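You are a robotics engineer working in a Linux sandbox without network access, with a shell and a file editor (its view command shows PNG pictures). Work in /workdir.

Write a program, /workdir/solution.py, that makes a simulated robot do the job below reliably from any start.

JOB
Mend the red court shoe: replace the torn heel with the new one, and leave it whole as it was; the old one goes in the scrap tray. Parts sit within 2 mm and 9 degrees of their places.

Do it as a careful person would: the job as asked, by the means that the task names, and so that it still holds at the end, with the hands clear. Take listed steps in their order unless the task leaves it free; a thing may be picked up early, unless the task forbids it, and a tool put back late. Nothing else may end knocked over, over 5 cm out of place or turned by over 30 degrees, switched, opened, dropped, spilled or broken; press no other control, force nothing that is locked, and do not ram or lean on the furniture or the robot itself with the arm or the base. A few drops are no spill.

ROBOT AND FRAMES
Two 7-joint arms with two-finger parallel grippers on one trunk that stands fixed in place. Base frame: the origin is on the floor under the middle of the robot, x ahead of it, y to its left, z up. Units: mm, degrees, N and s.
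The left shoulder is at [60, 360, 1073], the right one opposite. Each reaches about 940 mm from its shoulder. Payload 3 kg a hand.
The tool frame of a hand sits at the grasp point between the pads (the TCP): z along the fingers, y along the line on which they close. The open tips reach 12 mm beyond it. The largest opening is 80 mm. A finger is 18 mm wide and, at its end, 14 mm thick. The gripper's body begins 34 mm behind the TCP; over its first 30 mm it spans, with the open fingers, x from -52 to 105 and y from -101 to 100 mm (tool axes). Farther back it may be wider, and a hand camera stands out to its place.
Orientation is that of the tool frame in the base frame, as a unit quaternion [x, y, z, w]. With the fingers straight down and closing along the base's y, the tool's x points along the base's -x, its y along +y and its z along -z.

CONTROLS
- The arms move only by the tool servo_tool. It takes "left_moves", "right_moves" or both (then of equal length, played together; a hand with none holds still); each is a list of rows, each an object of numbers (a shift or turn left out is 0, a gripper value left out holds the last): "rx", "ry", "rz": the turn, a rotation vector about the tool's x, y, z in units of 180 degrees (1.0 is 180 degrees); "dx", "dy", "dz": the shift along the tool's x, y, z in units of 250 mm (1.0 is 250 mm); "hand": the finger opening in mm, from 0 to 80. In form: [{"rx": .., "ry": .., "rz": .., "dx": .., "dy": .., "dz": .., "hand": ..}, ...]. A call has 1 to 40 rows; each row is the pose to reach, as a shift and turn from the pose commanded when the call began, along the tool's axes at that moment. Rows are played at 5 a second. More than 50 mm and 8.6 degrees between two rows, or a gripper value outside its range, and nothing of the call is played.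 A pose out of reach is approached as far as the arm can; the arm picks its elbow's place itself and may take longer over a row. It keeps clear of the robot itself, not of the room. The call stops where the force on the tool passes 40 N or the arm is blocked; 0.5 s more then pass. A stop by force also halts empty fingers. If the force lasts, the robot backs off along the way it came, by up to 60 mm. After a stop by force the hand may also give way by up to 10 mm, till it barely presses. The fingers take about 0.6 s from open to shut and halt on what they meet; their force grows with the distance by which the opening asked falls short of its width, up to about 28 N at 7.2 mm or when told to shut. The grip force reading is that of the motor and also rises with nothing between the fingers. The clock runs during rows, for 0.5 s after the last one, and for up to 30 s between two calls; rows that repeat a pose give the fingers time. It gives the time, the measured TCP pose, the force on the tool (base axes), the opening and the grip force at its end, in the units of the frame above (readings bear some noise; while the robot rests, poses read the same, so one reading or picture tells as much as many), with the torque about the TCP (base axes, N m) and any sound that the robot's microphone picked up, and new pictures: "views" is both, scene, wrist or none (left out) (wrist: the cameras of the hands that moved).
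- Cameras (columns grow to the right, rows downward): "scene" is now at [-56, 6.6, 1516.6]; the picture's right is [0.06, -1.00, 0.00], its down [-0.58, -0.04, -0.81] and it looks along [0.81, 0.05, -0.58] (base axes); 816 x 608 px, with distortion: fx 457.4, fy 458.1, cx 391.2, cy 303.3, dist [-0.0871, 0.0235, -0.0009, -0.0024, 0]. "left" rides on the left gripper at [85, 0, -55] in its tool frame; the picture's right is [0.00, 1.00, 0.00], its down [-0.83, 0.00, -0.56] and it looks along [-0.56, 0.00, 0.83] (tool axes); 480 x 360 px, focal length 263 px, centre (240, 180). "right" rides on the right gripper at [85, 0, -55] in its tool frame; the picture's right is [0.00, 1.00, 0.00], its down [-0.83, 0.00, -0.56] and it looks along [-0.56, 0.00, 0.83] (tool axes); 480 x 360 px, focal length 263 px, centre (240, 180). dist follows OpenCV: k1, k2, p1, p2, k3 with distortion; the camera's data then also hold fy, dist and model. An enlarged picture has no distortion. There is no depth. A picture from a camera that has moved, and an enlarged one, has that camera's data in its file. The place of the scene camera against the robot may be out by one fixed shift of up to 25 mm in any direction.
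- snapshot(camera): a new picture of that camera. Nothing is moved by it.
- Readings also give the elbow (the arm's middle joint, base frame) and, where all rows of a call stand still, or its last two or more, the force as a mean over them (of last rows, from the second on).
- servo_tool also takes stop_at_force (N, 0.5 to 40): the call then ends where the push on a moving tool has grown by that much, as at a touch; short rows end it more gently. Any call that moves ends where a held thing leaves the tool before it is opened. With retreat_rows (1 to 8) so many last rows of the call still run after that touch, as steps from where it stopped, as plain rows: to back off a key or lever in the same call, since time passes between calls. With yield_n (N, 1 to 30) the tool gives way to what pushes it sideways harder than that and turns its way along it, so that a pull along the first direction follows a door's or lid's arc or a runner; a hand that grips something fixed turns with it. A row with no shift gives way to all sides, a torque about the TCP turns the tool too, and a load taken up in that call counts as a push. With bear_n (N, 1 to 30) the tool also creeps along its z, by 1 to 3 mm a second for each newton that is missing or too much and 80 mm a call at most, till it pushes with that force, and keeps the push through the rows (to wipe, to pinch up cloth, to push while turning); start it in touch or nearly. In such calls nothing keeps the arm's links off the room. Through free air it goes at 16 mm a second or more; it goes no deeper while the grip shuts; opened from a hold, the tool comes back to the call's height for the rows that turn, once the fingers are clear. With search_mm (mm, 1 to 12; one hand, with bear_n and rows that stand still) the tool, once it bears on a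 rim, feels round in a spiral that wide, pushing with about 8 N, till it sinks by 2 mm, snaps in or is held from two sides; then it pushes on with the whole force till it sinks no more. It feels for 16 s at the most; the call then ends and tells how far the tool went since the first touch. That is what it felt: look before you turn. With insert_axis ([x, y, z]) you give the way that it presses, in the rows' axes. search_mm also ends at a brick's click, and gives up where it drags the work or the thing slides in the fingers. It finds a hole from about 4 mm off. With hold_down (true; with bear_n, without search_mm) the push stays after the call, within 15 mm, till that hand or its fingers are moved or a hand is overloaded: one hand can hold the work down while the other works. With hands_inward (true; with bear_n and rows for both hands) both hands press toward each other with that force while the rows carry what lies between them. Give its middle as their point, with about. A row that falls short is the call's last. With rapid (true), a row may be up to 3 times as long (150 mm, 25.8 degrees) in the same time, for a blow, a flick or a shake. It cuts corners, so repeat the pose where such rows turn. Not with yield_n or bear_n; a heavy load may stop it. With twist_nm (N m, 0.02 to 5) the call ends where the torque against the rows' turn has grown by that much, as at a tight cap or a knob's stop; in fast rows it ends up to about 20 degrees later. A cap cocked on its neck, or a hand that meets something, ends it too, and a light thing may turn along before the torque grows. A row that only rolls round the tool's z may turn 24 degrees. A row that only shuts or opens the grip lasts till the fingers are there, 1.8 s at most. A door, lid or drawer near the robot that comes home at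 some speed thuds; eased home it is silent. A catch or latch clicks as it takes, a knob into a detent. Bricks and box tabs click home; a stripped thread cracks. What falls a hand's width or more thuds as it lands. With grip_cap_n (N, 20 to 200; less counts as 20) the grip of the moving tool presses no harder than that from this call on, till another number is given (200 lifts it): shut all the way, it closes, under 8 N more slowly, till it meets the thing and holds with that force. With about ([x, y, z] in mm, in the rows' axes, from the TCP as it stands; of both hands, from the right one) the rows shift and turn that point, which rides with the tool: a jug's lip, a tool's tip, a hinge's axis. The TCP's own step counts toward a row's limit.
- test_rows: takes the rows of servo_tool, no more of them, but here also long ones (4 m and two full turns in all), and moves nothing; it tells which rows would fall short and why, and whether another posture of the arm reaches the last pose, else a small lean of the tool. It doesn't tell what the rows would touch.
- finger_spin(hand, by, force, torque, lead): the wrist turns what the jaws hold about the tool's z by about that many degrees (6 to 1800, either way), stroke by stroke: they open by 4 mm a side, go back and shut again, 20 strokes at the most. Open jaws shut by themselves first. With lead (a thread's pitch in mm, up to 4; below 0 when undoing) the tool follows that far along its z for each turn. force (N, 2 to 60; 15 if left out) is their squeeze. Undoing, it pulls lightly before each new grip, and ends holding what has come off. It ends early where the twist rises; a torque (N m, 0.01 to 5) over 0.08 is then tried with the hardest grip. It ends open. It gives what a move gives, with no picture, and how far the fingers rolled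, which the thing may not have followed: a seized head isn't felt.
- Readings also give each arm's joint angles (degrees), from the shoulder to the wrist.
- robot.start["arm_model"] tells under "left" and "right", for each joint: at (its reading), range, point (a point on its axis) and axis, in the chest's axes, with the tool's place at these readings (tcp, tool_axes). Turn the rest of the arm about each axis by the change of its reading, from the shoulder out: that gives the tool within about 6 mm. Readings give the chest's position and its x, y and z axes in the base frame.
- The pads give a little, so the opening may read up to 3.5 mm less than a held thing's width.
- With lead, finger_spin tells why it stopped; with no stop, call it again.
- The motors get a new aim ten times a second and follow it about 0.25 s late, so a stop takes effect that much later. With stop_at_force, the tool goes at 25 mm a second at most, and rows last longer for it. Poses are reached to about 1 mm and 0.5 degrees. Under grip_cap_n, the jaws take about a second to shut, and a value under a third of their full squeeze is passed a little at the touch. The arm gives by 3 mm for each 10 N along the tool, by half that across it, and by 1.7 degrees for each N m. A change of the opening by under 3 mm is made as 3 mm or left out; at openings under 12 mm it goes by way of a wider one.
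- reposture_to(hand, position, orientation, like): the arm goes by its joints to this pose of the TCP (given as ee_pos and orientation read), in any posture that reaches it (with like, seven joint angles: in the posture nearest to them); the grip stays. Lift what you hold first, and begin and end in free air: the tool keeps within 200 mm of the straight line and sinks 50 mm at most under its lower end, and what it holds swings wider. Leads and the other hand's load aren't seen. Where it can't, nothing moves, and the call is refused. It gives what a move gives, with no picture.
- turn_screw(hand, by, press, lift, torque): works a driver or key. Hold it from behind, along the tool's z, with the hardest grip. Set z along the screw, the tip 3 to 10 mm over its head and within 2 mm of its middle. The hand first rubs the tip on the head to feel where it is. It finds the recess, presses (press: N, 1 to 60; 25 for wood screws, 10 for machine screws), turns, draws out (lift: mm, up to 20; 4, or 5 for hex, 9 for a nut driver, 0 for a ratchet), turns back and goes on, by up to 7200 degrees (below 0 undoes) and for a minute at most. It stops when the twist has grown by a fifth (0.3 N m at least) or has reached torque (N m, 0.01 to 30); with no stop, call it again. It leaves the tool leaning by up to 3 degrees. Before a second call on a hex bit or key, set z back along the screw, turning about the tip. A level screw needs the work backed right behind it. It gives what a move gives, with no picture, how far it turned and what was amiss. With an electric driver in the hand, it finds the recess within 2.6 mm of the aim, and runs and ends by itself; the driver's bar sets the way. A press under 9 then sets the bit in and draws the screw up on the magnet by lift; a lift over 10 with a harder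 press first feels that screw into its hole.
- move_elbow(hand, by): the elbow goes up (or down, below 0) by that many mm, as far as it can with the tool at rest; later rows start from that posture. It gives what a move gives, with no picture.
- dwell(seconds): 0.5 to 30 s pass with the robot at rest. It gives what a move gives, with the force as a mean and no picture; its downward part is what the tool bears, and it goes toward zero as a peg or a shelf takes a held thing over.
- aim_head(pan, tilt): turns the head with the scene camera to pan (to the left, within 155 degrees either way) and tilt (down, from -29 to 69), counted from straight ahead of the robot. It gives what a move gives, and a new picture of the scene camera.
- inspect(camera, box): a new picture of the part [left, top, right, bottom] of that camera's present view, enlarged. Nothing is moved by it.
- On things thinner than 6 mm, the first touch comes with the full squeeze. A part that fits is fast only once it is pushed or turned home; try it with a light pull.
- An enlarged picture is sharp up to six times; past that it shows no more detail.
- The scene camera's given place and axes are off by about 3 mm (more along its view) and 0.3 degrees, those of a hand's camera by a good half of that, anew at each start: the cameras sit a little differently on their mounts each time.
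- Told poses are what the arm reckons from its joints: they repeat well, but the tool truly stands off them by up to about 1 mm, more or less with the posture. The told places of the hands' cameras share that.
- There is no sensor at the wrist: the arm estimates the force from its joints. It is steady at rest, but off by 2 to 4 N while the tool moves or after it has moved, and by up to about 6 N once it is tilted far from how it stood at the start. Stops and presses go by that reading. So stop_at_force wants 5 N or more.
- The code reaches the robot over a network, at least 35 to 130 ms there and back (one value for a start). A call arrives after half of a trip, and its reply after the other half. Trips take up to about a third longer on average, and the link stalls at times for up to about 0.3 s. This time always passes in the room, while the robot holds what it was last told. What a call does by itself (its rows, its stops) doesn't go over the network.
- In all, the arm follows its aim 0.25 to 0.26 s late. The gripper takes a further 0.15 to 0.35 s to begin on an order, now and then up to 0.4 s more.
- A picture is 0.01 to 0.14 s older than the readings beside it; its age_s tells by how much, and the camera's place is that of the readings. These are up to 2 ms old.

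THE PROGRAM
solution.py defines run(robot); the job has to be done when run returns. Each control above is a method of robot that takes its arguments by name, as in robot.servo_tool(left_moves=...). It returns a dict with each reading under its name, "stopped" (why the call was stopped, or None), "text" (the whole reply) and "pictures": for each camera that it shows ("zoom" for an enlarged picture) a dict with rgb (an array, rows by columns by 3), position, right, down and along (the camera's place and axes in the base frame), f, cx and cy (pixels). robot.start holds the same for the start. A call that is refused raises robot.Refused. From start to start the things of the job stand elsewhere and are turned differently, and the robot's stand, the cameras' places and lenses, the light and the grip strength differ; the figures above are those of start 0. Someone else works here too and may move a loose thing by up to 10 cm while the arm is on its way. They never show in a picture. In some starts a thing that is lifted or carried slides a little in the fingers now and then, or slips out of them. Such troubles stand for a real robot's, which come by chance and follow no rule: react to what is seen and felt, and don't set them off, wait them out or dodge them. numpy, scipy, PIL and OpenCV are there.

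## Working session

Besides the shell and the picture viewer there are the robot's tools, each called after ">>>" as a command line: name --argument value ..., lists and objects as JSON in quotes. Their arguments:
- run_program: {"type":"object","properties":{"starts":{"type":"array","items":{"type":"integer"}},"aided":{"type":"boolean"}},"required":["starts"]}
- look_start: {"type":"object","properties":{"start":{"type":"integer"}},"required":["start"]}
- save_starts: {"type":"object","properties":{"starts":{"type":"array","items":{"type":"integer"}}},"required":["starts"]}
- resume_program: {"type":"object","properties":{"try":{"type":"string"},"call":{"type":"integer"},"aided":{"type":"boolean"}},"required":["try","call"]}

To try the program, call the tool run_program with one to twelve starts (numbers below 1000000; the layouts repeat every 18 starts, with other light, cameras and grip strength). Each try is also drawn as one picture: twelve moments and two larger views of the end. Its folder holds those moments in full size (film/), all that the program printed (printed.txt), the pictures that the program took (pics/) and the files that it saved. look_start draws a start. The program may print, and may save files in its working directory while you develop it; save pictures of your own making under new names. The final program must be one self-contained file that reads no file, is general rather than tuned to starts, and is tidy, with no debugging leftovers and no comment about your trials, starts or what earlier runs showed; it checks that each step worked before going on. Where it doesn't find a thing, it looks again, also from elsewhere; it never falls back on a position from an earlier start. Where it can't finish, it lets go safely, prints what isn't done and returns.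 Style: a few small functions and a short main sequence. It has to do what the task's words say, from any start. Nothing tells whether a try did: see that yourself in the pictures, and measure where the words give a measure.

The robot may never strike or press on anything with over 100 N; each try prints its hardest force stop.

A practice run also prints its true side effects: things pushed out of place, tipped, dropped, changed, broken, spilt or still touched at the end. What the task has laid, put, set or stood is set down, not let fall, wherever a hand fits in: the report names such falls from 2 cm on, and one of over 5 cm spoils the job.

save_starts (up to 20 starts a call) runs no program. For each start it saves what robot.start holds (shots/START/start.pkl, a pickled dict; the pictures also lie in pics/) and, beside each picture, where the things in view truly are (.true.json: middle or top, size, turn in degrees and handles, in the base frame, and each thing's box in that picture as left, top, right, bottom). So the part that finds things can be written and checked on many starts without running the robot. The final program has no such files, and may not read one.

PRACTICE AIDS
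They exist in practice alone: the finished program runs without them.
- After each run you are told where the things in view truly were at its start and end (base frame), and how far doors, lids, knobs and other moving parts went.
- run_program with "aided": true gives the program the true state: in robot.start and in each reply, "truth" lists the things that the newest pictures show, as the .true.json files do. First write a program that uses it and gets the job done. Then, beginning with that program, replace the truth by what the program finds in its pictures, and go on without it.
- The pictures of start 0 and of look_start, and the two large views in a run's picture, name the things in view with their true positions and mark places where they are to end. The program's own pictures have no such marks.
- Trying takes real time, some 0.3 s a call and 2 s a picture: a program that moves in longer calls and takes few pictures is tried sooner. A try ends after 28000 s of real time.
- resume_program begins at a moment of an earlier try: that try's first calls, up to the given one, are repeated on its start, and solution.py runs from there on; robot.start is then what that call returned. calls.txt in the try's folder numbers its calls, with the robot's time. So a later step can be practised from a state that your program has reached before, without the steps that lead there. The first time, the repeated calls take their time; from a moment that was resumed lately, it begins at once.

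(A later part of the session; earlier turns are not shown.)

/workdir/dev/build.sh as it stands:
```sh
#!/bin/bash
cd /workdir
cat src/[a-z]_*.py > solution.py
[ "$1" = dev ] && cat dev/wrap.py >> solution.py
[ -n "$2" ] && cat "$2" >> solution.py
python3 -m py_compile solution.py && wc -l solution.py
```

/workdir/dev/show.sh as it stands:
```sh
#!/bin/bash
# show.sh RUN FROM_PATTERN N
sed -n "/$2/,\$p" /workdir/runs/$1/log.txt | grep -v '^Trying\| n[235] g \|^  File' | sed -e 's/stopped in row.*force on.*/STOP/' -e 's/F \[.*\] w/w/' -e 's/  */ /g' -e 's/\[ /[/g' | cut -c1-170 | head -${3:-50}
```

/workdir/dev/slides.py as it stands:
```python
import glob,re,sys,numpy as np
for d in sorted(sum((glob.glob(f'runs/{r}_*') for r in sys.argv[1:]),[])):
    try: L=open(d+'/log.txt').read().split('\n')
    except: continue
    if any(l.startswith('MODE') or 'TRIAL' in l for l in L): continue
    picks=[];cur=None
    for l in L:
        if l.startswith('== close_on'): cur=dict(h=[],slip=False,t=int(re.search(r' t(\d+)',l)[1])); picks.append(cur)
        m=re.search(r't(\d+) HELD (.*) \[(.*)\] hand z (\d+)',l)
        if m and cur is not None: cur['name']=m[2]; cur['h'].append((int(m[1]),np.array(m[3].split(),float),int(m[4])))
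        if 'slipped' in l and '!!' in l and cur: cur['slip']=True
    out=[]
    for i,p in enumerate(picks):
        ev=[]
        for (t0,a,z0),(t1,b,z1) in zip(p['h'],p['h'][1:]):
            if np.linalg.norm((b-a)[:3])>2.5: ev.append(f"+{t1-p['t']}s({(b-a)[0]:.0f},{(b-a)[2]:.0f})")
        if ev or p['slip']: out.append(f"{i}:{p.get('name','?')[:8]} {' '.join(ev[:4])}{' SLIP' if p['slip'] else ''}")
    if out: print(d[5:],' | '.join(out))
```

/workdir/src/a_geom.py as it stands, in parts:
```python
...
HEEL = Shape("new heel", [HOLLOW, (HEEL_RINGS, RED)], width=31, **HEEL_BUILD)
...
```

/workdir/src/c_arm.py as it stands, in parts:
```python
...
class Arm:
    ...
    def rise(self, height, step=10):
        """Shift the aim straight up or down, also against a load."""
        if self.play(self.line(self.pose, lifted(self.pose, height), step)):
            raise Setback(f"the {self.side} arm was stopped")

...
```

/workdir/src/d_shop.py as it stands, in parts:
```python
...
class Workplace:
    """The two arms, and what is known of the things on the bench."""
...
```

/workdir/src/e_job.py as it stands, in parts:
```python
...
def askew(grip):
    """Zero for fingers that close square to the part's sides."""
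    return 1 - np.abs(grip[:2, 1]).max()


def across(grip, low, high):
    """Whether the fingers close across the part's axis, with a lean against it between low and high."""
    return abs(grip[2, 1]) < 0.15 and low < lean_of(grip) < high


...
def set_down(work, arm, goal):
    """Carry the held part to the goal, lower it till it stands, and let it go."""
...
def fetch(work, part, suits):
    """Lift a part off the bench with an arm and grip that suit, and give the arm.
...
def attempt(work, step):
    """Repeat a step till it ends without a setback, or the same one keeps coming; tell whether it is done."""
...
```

>>> run_program --starts '[70,71,72,73,74,75,76,77,78,79,80,81]'

```text
start 70: the program ran to its end; ended at 243 s after 116 calls; force stops 0; side effects: none; picture: runs/057_start70/film.png
truly, at the start (base frame, mm): new heel middle [671.0, 118.0, 873.0], turned 171.0 degrees; small heel tip middle [761.0, -27.0, 1006.0], turned 90.0 degrees; torn heel middle [761.0, -26.0, 984.0], turned 90.0 degrees; scrap tray top [715.0, -127.0, 854.0], turned -91.0 degrees; red court shoe middle [762.0, 65.0, 945.0], turned 90.0 degrees
truly, at the end (base frame, mm): new heel middle [761.0, -26.0, 984.0], turned 90.0 degrees; small heel tip middle [761.0, -27.0, 1006.0], turned 89.0 degrees; torn heel middle [714.0, -127.0, 877.0], turned 90.0 degrees; scrap tray top [715.0, -127.0, 854.0], turned -91.0 degrees
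truly, parts that move: top stock chest drawer slides from 0 (shut) to 343 (open) mm: 0 at the start, 0 to 0 on the way, 0 at the end; second stock chest drawer slides from 0 (shut) to 343 (open) mm: 0 at the start, 0 to 0 on the way, 0 at the end
Trying to put the new heel over the post: the new heel is hard to get at.
The shoe is mended.

start 71: the program ran to its end; ended at 247 s after 124 calls; force stops 0; side effects: none; picture: runs/057_start71/film.png
truly, at the start (base frame, mm): new heel middle [767.0, 153.0, 873.0], turned -15.0 degrees; small heel tip middle [761.0, -127.0, 1006.0], turned 90.0 degrees; torn heel middle [761.0, -126.0, 984.0], turned 90.0 degrees; scrap tray top [710.0, -236.0, 854.0], turned -84.0 degrees; red court shoe middle [762.0, -35.0, 945.0], turned 90.0 degrees; drilled block middle [657.0, -108.0, 862.0], turned -78.0 degrees; scrap tray middle [710.0, -236.0, 864.0], turned -84.0 degrees
truly, at the end (base frame, mm): new heel middle [762.0, -126.0, 984.0], turned 91.0 degrees; small heel tip middle [763.0, -127.0, 1006.0], turned 89.0 degrees; torn heel middle [711.0, -236.0, 877.0], turned 91.0 degrees; scrap tray top [710.0, -236.0, 854.0], turned -84.0 degrees
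truly, parts that move: top stock chest drawer slides from 0 (shut) to 343 (open) mm: 0 at the start, 0 to 0 on the way, 0 at the end; second stock chest drawer slides from 0 (shut) to 343 (open) mm: 0 at the start, 0 to 0 on the way, 0 at the end
Trying to put the new heel over the post: the new heel is hard to get at.
The shoe is mended.

start 72: the program ran to its end; ended at 219 s after 108 calls; force stops 0; side effects: none; picture: runs/057_start72/film.png
truly, at the start (base frame, mm): new heel middle [657.0, 96.0, 873.0], turned -39.0 degrees; small heel tip middle [761.0, -126.0, 1006.0], turned 90.0 degrees; torn heel middle [761.0, -126.0, 984.0], turned 90.0 degrees; scrap tray top [700.0, -228.0, 854.0], turned -93.0 degrees; red court shoe middle [762.0, -35.0, 945.0], turned 90.0 degrees; drilled block middle [663.0, -54.0, 862.0], turned -57.0 degrees; scrap tray middle [700.0, -228.0, 864.0], turned -93.0 degrees
truly, at the end (base frame, mm): new heel middle [763.0, -126.0, 984.0], turned 89.0 degrees; small heel tip middle [763.0, -126.0, 1006.0], turned 90.0 degrees; torn heel middle [700.0, -229.0, 877.0], turned 90.0 degrees; scrap tray top [700.0, -228.0, 854.0], turned -93.0 degrees
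truly, parts that move: top stock chest drawer slides from 0 (shut) to 343 (open) mm: 0 at the start, 0 to 0 on the way, 0 at the end; second stock chest drawer slides from 0 (shut) to 343 (open) mm: 0 at the start, 0 to 0 on the way, 0 at the end
The shoe is mended.

start 73: the program ran to its end; ended at 273 s after 130 calls; force stops 0; side effects: none; picture: runs/057_start73/film.png
truly, at the start (base frame, mm): new heel middle [719.0, 233.0, 873.0], turned -90.0 degrees; small heel tip middle [761.0, -27.0, 1006.0], turned 90.0 degrees; torn heel middle [761.0, -26.0, 984.0], turned 90.0 degrees; scrap tray top [731.0, -136.0, 854.0], turned -87.0 degrees; red court shoe middle [762.0, 65.0, 945.0], turned 90.0 degrees; scrap tray middle [731.0, -136.0, 864.0], turned -87.0 degrees; drilled block middle [656.0, 93.0, 862.0], turned -93.0 degrees
truly, at the end (base frame, mm): new heel middle [761.0, -26.0, 984.0], turned 93.0 degrees; small heel tip middle [761.0, -27.0, 1006.0], turned 92.0 degrees; torn heel middle [730.0, -137.0, 877.0], turned 87.0 degrees; scrap tray top [731.0, -136.0, 854.0], turned -87.0 degrees
truly, parts that move: top stock chest drawer slides from 0 (shut) to 343 (open) mm: 0 at the start, 0 to 0 on the way, 0 at the end; second stock chest drawer slides from 0 (shut) to 343 (open) mm: 0 at the start, 0 to 0 on the way, 0 at the end
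Trying to put the new heel over the post: the new heel is hard to get at.
Trying to put the new heel over the post: the new heel slipped out of the left hand.
The shoe is mended.

start 74: the program ran to its end; ended at 243 s after 122 calls; force stops 0; side effects: none; picture: runs/057_start74/film.png
truly, at the start (base frame, mm): new heel middle [614.0, 83.0, 873.0], turned 123.0 degrees; small heel tip middle [711.0, -77.0, 1006.0], turned 90.0 degrees; torn heel middle [711.0, -76.0, 984.0], turned 90.0 degrees; scrap tray top [665.0, -190.0, 854.0], turned -91.0 degrees; red court shoe middle [712.0, 15.0, 945.0], turned 90.0 degrees; scrap tray middle [665.0, -190.0, 864.0], turned -91.0 degrees
truly, at the end (base frame, mm): new heel middle [711.0, -76.0, 984.0], turned 90.0 degrees; small heel tip middle [711.0, -77.0, 1006.0], turned 90.0 degrees; torn heel middle [665.0, -190.0, 877.0], turned 91.0 degrees; scrap tray top [665.0, -190.0, 854.0], turned -91.0 degrees
truly, parts that move: top stock chest drawer slides from 0 (shut) to 343 (open) mm: 0 at the start, 0 to 0 on the way, 0 at the end; second stock chest drawer slides from 0 (shut) to 343 (open) mm: 0 at the start, 0 to 0 on the way, 0 at the end
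Trying to put the new heel over the post: the new heel is hard to get at.
The shoe is mended.

start 75: the program ran to its end; ended at 207 s after 102 calls; force stops 0; side effects: none; picture: runs/057_start75/film.png
truly, at the start (base frame, mm): new heel middle [606.0, 148.0, 873.0], turned -49.0 degrees; small heel tip middle [711.0, -26.0, 1006.0], turned 90.0 degrees; torn heel middle [711.0, -26.0, 984.0], turned 90.0 degrees; scrap tray top [679.0, -135.0, 854.0], turned -89.0 degrees; scrap tray middle [679.0, -135.0, 864.0], turned -89.0 degrees; red court shoe middle [712.0, 65.0, 945.0], turned 90.0 degrees
truly, at the end (base frame, mm): new heel middle [712.0, -26.0, 984.0], turned 91.0 degrees; small heel tip middle [712.0, -26.0, 1006.0], turned 90.0 degrees; torn heel middle [679.0, -135.0, 877.0], turned 89.0 degrees; scrap tray top [679.0, -135.0, 854.0], turned -89.0 degrees
truly, parts that move: top stock chest drawer slides from 0 (shut) to 343 (open) mm: 0 at the start, 0 to 0 on the way, 0 at the end; second stock chest drawer slides from 0 (shut) to 343 (open) mm: 0 at the start, 0 to 0 on the way, 0 at the end
The shoe is mended.

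start 76: the program ran to its end; ended at 235 s after 121 calls; force stops 0; side effects: none; picture: runs/057_start76/film.png
truly, at the start (base frame, mm): new heel middle [676.0, 137.0, 873.0], turned -27.0 degrees; small heel tip middle [711.0, -176.0, 1006.0], turned 90.0 degrees; torn heel middle [711.0, -176.0, 984.0], turned 90.0 degrees; scrap tray top [702.0, -279.0, 854.0], turned -86.0 degrees; red court shoe middle [712.0, -85.0, 945.0], turned 90.0 degrees
truly, at the end (base frame, mm): new heel middle [712.0, -176.0, 984.0], turned 90.0 degrees; small heel tip middle [712.0, -177.0, 1006.0], turned 89.0 degrees; torn heel middle [702.0, -284.0, 877.0], turned 91.0 degrees; scrap tray top [702.0, -279.0, 854.0], turned -86.0 degrees
truly, parts that move: top stock chest drawer slides from 0 (shut) to 343 (open) mm: 0 at the start, 0 to 0 on the way, 0 at the end; second stock chest drawer slides from 0 (shut) to 343 (open) mm: 0 at the start, 0 to 0 on the way, 0 at the end
Trying to put the new heel over the post: the new heel slipped out of the right hand.
The shoe is mended.

start 77: the program ran to its end; ended at 216 s after 104 calls; force stops 0; side effects: none; picture: runs/057_start77/film.png
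truly, at the start (base frame, mm): new heel middle [729.0, 179.0, 873.0], turned -50.0 degrees; small heel tip middle [711.0, -177.0, 1006.0], turned 90.0 degrees; torn heel middle [711.0, -176.0, 984.0], turned 90.0 degrees; scrap tray top [643.0, -291.0, 854.0], turned -95.0 degrees; scrap tray middle [643.0, -291.0, 864.0], turned -95.0 degrees; red court shoe middle [712.0, -85.0, 945.0], turned 90.0 degrees; drilled block middle [598.0, -150.0, 862.0], turned -73.0 degrees
truly, at the end (base frame, mm): new heel middle [712.0, -176.0, 984.0], turned 90.0 degrees; small heel tip middle [712.0, -177.0, 1006.0], turned 90.0 degrees; torn heel middle [643.0, -291.0, 877.0], turned 90.0 degrees; scrap tray top [643.0, -291.0, 854.0], turned -95.0 degrees; scrap tray middle [643.0, -291.0, 864.0], turned -95.0 degrees
truly, parts that move: top stock chest drawer slides from 0 (shut) to 343 (open) mm: 0 at the start, 0 to 0 on the way, 0 at the end; second stock chest drawer slides from 0 (shut) to 343 (open) mm: 0 at the start, 0 to 0 on the way, 0 at the end
The shoe is mended.

start 78: the program ran to its end; ended at 224 s after 104 calls; force stops 0; side effects: none; picture: runs/057_start78/film.png
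truly, at the start (base frame, mm): new heel middle [725.0, 230.0, 873.0], turned 80.0 degrees; small heel tip middle [761.0, -77.0, 1006.0], turned 90.0 degrees; torn heel middle [761.0, -76.0, 984.0], turned 90.0 degrees; scrap tray top [713.0, -185.0, 854.0], turned -81.0 degrees; red court shoe middle [762.0, 15.0, 945.0], turned 90.0 degrees; scrap tray middle [713.0, -185.0, 864.0], turned -81.0 degrees; drilled block middle [666.0, 1.0, 862.0], turned -111.0 degrees
truly, at the end (base frame, mm): new heel middle [761.0, -77.0, 984.0], turned 91.0 degrees; small heel tip middle [761.0, -77.0, 1006.0], turned 89.0 degrees; torn heel middle [712.0, -187.0, 877.0], turned 90.0 degrees; scrap tray top [713.0, -185.0, 854.0], turned -81.0 degrees
truly, parts that move: top stock chest drawer slides from 0 (shut) to 343 (open) mm: 0 at the start, 0 to 0 on the way, 0 at the end; second stock chest drawer slides from 0 (shut) to 343 (open) mm: 0 at the start, 0 to 0 on the way, 0 at the end
The shoe is mended.

start 79: the program ran to its end; ended at 247 s after 116 calls; force stops 0; side effects: none; picture: runs/057_start79/film.png
truly, at the start (base frame, mm): new heel middle [639.0, 225.0, 873.0], turned 131.0 degrees; small heel tip middle [711.0, -76.0, 1006.0], turned 90.0 degrees; torn heel middle [711.0, -76.0, 984.0], turned 90.0 degrees; scrap tray top [675.0, -185.0, 854.0], turned -97.0 degrees; red court shoe middle [712.0, 15.0, 945.0], turned 90.0 degrees; scrap tray middle [675.0, -185.0, 864.0], turned -97.0 degrees; drilled block middle [607.0, 46.0, 862.0], turned -67.0 degrees
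truly, at the end (base frame, mm): new heel middle [711.0, -76.0, 984.0], turned 90.0 degrees; small heel tip middle [711.0, -77.0, 1006.0], turned 89.0 degrees; torn heel middle [674.0, -186.0, 877.0], turned 91.0 degrees; scrap tray top [675.0, -185.0, 854.0], turned -97.0 degrees
truly, parts that move: top stock chest drawer slides from 0 (shut) to 343 (open) mm: 0 at the start, 0 to 0 on the way, 0 at the end; second stock chest drawer slides from 0 (shut) to 343 (open) mm: 0 at the start, 0 to 0 on the way, 0 at the end
Trying to put the new heel over the post: the new heel is hard to get at.
The shoe is mended.

start 80: the program ran to its end; ended at 203 s after 102 calls; force stops 0; side effects: none; picture: runs/057_start80/film.png
truly, at the start (base frame, mm): new heel middle [608.0, 148.0, 873.0], turned 38.0 degrees; small heel tip middle [711.0, -77.0, 1006.0], turned 90.0 degrees; torn heel middle [711.0, -76.0, 984.0], turned 90.0 degrees; scrap tray top [655.0, -185.0, 854.0], turned -95.0 degrees; red court shoe middle [712.0, 15.0, 945.0], turned 90.0 degrees; scrap tray middle [655.0, -185.0, 864.0], turned -95.0 degrees; drilled block middle [617.0, 19.0, 862.0], turned -116.0 degrees
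truly, at the end (base frame, mm): new heel middle [711.0, -76.0, 984.0], turned 90.0 degrees; small heel tip middle [711.0, -77.0, 1006.0], turned 90.0 degrees; torn heel middle [656.0, -185.0, 877.0], turned 90.0 degrees; scrap tray top [655.0, -185.0, 854.0], turned -95.0 degrees
truly, parts that move: top stock chest drawer slides from 0 (shut) to 343 (open) mm: 0 at the start, 0 to 0 on the way, 0 at the end; second stock chest drawer slides from 0 (shut) to 343 (open) mm: 0 at the start, 0 to 0 on the way, 0 at the end
The shoe is mended.

start 81: the program ran to its end; ended at 274 s after 131 calls; force stops 0; side effects: none; picture: runs/057_start81/film.png
truly, at the start (base frame, mm): new heel middle [683.0, 289.0, 873.0], turned 65.0 degrees; small heel tip middle [711.0, -27.0, 1006.0], turned 90.0 degrees; torn heel middle [711.0, -26.0, 984.0], turned 90.0 degrees; scrap tray top [637.0, -130.0, 854.0], turned -91.0 degrees; red court shoe middle [712.0, 65.0, 945.0], turned 90.0 degrees; scrap tray middle [637.0, -130.0, 864.0], turned -91.0 degrees
truly, at the end (base frame, mm): new heel middle [711.0, -26.0, 984.0], turned 92.0 degrees; small heel tip middle [711.0, -27.0, 1006.0], turned 92.0 degrees; torn heel middle [637.0, -131.0, 877.0], turned 88.0 degrees; scrap tray top [637.0, -130.0, 854.0], turned -91.0 degrees
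truly, parts that move: top stock chest drawer slides from 0 (shut) to 343 (open) mm: 0 at the start, 0 to 0 on the way, 0 at the end; second stock chest drawer slides from 0 (shut) to 343 (open) mm: 0 at the start, 0 to 0 on the way, 0 at the end
Trying to put the new heel over the post: the new heel slipped out of the left hand.
Trying to put the new heel over the post: the new heel lies otherwise than it seemed.
Trying to put the new heel over the post: the new heel is hard to get at.
The shoe is mended.
```

```bash
cd /workdir; for d in runs/057_*; do echo "$d: $(tr '\n' '|' < $d/printed.txt | sed 's/Trying to //g' | cut -c1-330)"; done
```

```text
runs/057_start70: put the new heel over the post: the new heel is hard to get at.|The shoe is mended.|
runs/057_start71: put the new heel over the post: the new heel is hard to get at.|The shoe is mended.|
runs/057_start72: The shoe is mended.|
runs/057_start73: put the new heel over the post: the new heel is hard to get at.|put the new heel over the post: the new heel slipped out of the left hand.|The shoe is mended.|
runs/057_start74: put the new heel over the post: the new heel is hard to get at.|The shoe is mended.|
runs/057_start75: The shoe is mended.|
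runs/057_start76: put the new heel over the post: the new heel slipped out of the right hand.|The shoe is mended.|
runs/057_start77: The shoe is mended.|
runs/057_start78: The shoe is mended.|
runs/057_start79: put the new heel over the post: the new heel is hard to get at.|The shoe is mended.|
runs/057_start80: The shoe is mended.|
runs/057_start81: put the new heel over the post: the new heel slipped out of the left hand.|put the new heel over the post: the new heel lies otherwise than it seemed.|put the new heel over the post: the new heel is hard to get at.|The shoe is mended.|
```

```bash
cd /workdir; cp solution.py dev/fallback_v2.py; rm -rf dev/src_v5; cp -r src dev/src_v5; for s in 73 76 81 75; do echo "$s: $(awk 'NR>=50 && NR<=86{printf "%s%.1f ", ($4=="servo_tool"?"":substr($4,1,3)), $2-p} {p=$2}' runs/057_start$s/calls.txt)"; done; dev/show.sh 046_start0 '== fit_new_heel' 9; grep -h -A3 'close_on' runs/04[67]*/log.txt | grep ' n5 g ' | grep -o 'F.*' | awk '{print $NF}' | sort -n | uniq -c | tr '\n' ' '
```

```text
73: 1.6 ins0.0 5.9 4.5 ins0.0 1.6 ins0.2 2.5 4.4 2.1 2.6 2.3 4.0 2.0 1.5 5.0 ins0.1 1.6 ins0.0 2.0 4.5 1.9 1.7 dwe1.6 2.2 1.5 1.6 ins0.1 1.6 ins0.0 2.1 4.3 2.0 2.5 8.0 ins0.1 1.6 
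76: 1.7 ins0.1 1.7 4.2 2.1 1.6 1.6 ins0.1 1.7 ins0.1 7.3 ins0.1 1.6 ins0.2 2.0 4.4 2.2 1.5 dwe1.6 2.2 1.7 1.7 ins0.1 1.6 ins0.1 2.1 4.4 2.2 2.7 5.7 ins0.1 1.7 ins0.1 1.8 8.1 3.9 2.1 
81: 1.7 ins0.2 5.5 3.9 ins0.1 1.7 ins0.1 2.6 4.4 2.0 1.7 dwe1.6 2.2 1.7 1.7 ins0.1 1.6 ins0.2 5.0 ins0.1 1.7 ins0.1 2.1 4.4 2.1 2.6 2.3 4.2 2.0 1.6 4.0 ins0.1 1.6 ins0.2 2.1 4.5 2.0 
75: 1.6 ins0.0 7.5 ins0.0 1.6 ins0.0 2.5 4.4 2.1 2.6 5.4 ins0.1 1.5 ins0.1 1.8 7.9 3.7 2.0 1.5 1.6 ins0.1 1.5 ins0.1 5.4 ins0.1 1.5 ins0.1 2.9 4.4 1.9 2.6 3.7 ins0.1 1.5 ins0.1 2.0 4.3 
== fit_new_heel #51 t101
 match new heel r30 merit 0.79 1s [656.1 95.8 896.5] ypr [-39.2 0. 0. ] mid [656.7 95.4 873.5] truth@55 [657. 96. 873.] y-39 t0 [18, 19]
== close_on #55 t111 right turn 0 lean 12 world -39 12
 #57 t118 r n19 g6 [655.4 97. 888.4] w 61.9 
 #59 t122 r n10 g [654.8 96.6 945.5] w 0.0 stopped in row 8 (right hand): the held thing left the tool; the comma 
 #59 t122 HELD new heel [11.1 -20.1 71.6 0. -36.7] hand z 946
 !! Setback the new heel slipped out of the right hand
== fit_new_heel #62 t127
 match new heel r30 merit 0.78 1s [645.2 79.9 896.6] ypr [-75.5 0. -0. ] mid [645.4 79.2 873.6] truth@66 [645. 79. 873.] y-76 t0 [20, 21]
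      1 23.5       1 23.6       5 23.8       1 24.0       1 24.5       2 24.6       2 24.7       7 24.8       2 25.0       2 25.1       1 29.1       1 29.3       1 29.4       1 29.5       2 29.6       1 29.9       1 30.1       7 32.0       8 32.2       5 32.3       7 32.4       4 32.5       6 32.6       6 32.8       1 32.9       2 33.0       1 33.1       2 33.2       3 33.3       2 33.6       1 33.9       2 34.5       1 35.6 
```

```bash
cd /workdir; cat > dev/x9.py <<'E'

def _custom(robot):
    work = Workplace(robot)
    for step in find_stand, find_seat: assert attempt(work, step)
    out = []
    for _ in range(7):
        try:
            arm = fetch(work, HEEL, lambda arm, grip: askew(grip) < 0.01 and across(grip, 10, 23)); w = arm.width
            arm.rise(60, 30); set_down(work, arm, work.places[HEEL]); out.append(f"{arm.side[0]}{w}")
        except Setback as e: out.append(str(e)[13:20])
    _print(out)
E
dev/build.sh dev dev/x9.py
```

```text
1096 solution.py
```

>>> run_program --starts '[73,76,81]' --aided true

```text
start 73: the program ran to its end; ended at 186 s after 98 calls; force stops 0; side effects: none; picture: runs/058_start73/film.png
truly, at the start (base frame, mm): new heel middle [719.0, 233.0, 873.0], turned -90.0 degrees; small heel tip middle [761.0, -27.0, 1006.0], turned 90.0 degrees; torn heel middle [761.0, -26.0, 984.0], turned 90.0 degrees; scrap tray top [731.0, -136.0, 854.0], turned -87.0 degrees; red court shoe middle [762.0, 65.0, 945.0], turned 90.0 degrees; scrap tray middle [731.0, -136.0, 864.0], turned -87.0 degrees; drilled block middle [656.0, 93.0, 862.0], turned -93.0 degrees
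truly, at the end (base frame, mm): new heel middle [729.0, 218.0, 873.0], turned -87.0 degrees; small heel tip middle [761.0, -27.0, 1006.0], turned 90.0 degrees; torn heel middle [761.0, -26.0, 984.0], turned 90.0 degrees; scrap tray top [731.0, -136.0, 854.0], turned -87.0 degrees; red court shoe middle [762.0, 65.0, 945.0], turned 90.0 degrees; drilled block middle [656.0, 93.0, 862.0], turned -93.0 degrees; leaflet middle [940.0, 107.0, 983.0], turned -90.0 degrees; top stock chest drawer middle [755.0, 150.0, 723.0], slid to 0.0 (shut 0.0, open 343.0); scrap tray middle [731.0, -136.0, 864.0], turned -87.0 degrees; second stock chest drawer middle [755.0, 150.0, 547.0], slid to 0.0 (shut 0.0, open 343.0)
truly, parts that move: top stock chest drawer slides from 0 (shut) to 343 (open) mm: 0 at the start, 0 to 0 on the way, 0 at the end; second stock chest drawer slides from 0 (shut) to 343 (open) mm: 0 at the start, 0 to 0 on the way, 0 at the end
['slipped', 'slipped', 'l32.0', 'slipped', 'l32.3', 'l32.0', 'slipped']

start 76: the program ran to its end; ended at 213 s after 105 calls; force stops 0; side effects: none; picture: runs/058_start76/film.png
truly, at the start (base frame, mm): new heel middle [676.0, 137.0, 873.0], turned -27.0 degrees; small heel tip middle [711.0, -176.0, 1006.0], turned 90.0 degrees; torn heel middle [711.0, -176.0, 984.0], turned 90.0 degrees; scrap tray top [702.0, -279.0, 854.0], turned -86.0 degrees; red court shoe middle [712.0, -85.0, 945.0], turned 90.0 degrees
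truly, at the end (base frame, mm): new heel middle [692.0, 136.0, 873.0], turned -24.0 degrees; small heel tip middle [711.0, -176.0, 1006.0], turned 90.0 degrees; torn heel middle [711.0, -176.0, 984.0], turned 90.0 degrees; scrap tray top [702.0, -279.0, 854.0], turned -86.0 degrees; red court shoe middle [712.0, -85.0, 945.0], turned 90.0 degrees; top stock chest drawer middle [705.0, 0.0, 723.0], slid to 0.0 (shut 0.0, open 343.0); drilled block middle [606.0, -144.0, 862.0], turned -67.0 degrees; leaflet middle [899.0, -102.0, 983.0], turned -90.0 degrees; second stock chest drawer middle [705.0, 0.0, 547.0], slid to 0.0 (shut 0.0, open 343.0); scrap tray middle [702.0, -279.0, 864.0], turned -86.0 degrees
truly, parts that move: top stock chest drawer slides from 0 (shut) to 343 (open) mm: 0 at the start, 0 to 0 on the way, 0 at the end; second stock chest drawer slides from 0 (shut) to 343 (open) mm: 0 at the start, 0 to 0 on the way, 0 at the end
['l32.8', 'r32.8', 'slipped', 'lies ot', 'l32.8', 'l32.6', 'l32.8']

start 81: the program ran to its end; ended at 214 s after 104 calls; force stops 0; side effects: none; picture: runs/058_start81/film.png
truly, at the start (base frame, mm): new heel middle [683.0, 289.0, 873.0], turned 65.0 degrees; small heel tip middle [711.0, -27.0, 1006.0], turned 90.0 degrees; torn heel middle [711.0, -26.0, 984.0], turned 90.0 degrees; scrap tray top [637.0, -130.0, 854.0], turned -91.0 degrees; red court shoe middle [712.0, 65.0, 945.0], turned 90.0 degrees; scrap tray middle [637.0, -130.0, 864.0], turned -91.0 degrees
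truly, at the end (base frame, mm): new heel middle [682.0, 290.0, 873.0], turned 66.0 degrees; small heel tip middle [711.0, -27.0, 1006.0], turned 90.0 degrees; torn heel middle [711.0, -26.0, 984.0], turned 90.0 degrees; scrap tray top [637.0, -130.0, 854.0], turned -91.0 degrees; drilled block middle [602.0, 101.0, 862.0], turned -69.0 degrees; red court shoe middle [712.0, 65.0, 945.0], turned 90.0 degrees; leaflet middle [887.0, 147.0, 983.0], turned -93.0 degrees; top stock chest drawer middle [705.0, 150.0, 723.0], slid to 0.0 (shut 0.0, open 343.0); second stock chest drawer middle [705.0, 150.0, 547.0], slid to 0.0 (shut 0.0, open 343.0); scrap tray middle [637.0, -130.0, 864.0], turned -91.0 degrees
truly, parts that move: top stock chest drawer slides from 0 (shut) to 343 (open) mm: 0 at the start, 0 to 0 on the way, 0 at the end; second stock chest drawer slides from 0 (shut) to 343 (open) mm: 0 at the start, 0 to 0 on the way, 0 at the end
['l32.4', 'l33.1', 'l33.5', 'l33.5', 'l33.1', 'l33.1', 'l33.1']
```

```bash
cd /workdir; dev/build.sh; cmp solution.py dev/fallback_v2.py; python3 dev/slides.py 058
```

```text
985 solution.py
058_start73 1:new heel +14s(15,25) SLIP
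058_start76 2:new heel +17s(-10,5) SLIP
```

```bash
cd /workdir; ls; ls dev src; cat dev/x9.py; cat dev/build.sh; grep -n "handle" src/*.py
```

```text
__pycache__
dev
pics
runs
shots
solution.py
src
start0
dev:
base.py
build.sh
drop.py
e1.py
e2.py
e3.py
e4.py
e5.py
e6.py
e7.py
fallback_v1.py
fallback_v2.py
fits.sh
lib.py
mk.sh
mkres.py
mont.py
ortho.py
shape.py
show.sh
slides.py
src_v1
src_v2
src_v3
src_v4
src_v5
sub.py
sum.py
t_fing.py
t_hand.py
t_plan.py
t_room.py
t_room2.py
t_scene.py
t_sole.py
t_tilt.py
t_tip.py
t_tip2.py
t_torn.py
t_torn2.py
t_tray.py
trials.sh
vis0.py
wrap.py
x1.py
x2.py
x3.py
x4.py
x5.py
x6.py
x7.py
x8.py
x9.py

src:
a_geom.py
b_vision.py
c_arm.py
d_shop.py
e_job.py

def _custom(robot):
    work = Workplace(robot)
    for step in find_stand, find_seat: assert attempt(work, step)
    out = []
    for _ in range(7):
        try:
            arm = fetch(work, HEEL, lambda arm, grip: askew(grip) < 0.01 and across(grip, 10, 23)); w = arm.width
            arm.rise(60, 30); set_down(work, arm, work.places[HEEL]); out.append(f"{arm.side[0]}{w}")
        except Setback as e: out.append(str(e)[13:20])
    _print(out)
#!/bin/bash
cd /workdir
cat src/[a-z]_*.py > solution.py
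[ "$1" = dev ] && cat dev/wrap.py >> solution.py
[ -n "$2" ] && cat "$2" >> solution.py
python3 -m py_compile solution.py && wc -l solution.py
src/a_geom.py:109:    def __init__(self, name, layers, grain, boxes=(), rests=((0, 0),), handle=None, width=None, least_merit=0.2):
src/a_geom.py:111:        self.rests, self.handle, self.width, self.least_merit = rests, handle, width, least_merit
src/a_geom.py:143:                  handle=(0, 0, -12))
src/a_geom.py:149:            rests=((0, 12), (43, 0), (180, 0), (90, 0)), handle=(0, 0, 5), width=25, least_merit=0.3)
src/d_shop.py:17:        self.handled = None
src/d_shop.py:34:        """How far the points are from the things on the bench, other than the part being handled."""
src/d_shop.py:37:            for pose, low, high in shape.boxes if shape is not self.handled else ():
src/d_shop.py:150:        if shape.handle:
src/e_job.py:13:    """A grip on the part's handle, in the part's frame, as deep as what lies under it allows.
src/e_job.py:17:    heading, handle = yaw_of(pose, 2 if UPRIGHT < tilt_of(pose) < 180 - UPRIGHT else 0), carry(pose, part.handle)
src/e_job.py:20:        handle, floor = carry(pose, (0, 0, 2 - HEEL_HEIGHT)), floor + TRAY_HEIGHT - 2.5
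src/e_job.py:21:    grasp = grip_at(handle, heading + turn, lean) @ frame((0, 0, 8))
src/e_job.py:98:    work.handled, was = part, work.place_of(part)
src/e_job.py:217:    left, right, work.handled = *work.arms, TIP
src/e_job.py:250:        work.handled, grip = TORN, grip_on(TORN, work.seat)
```

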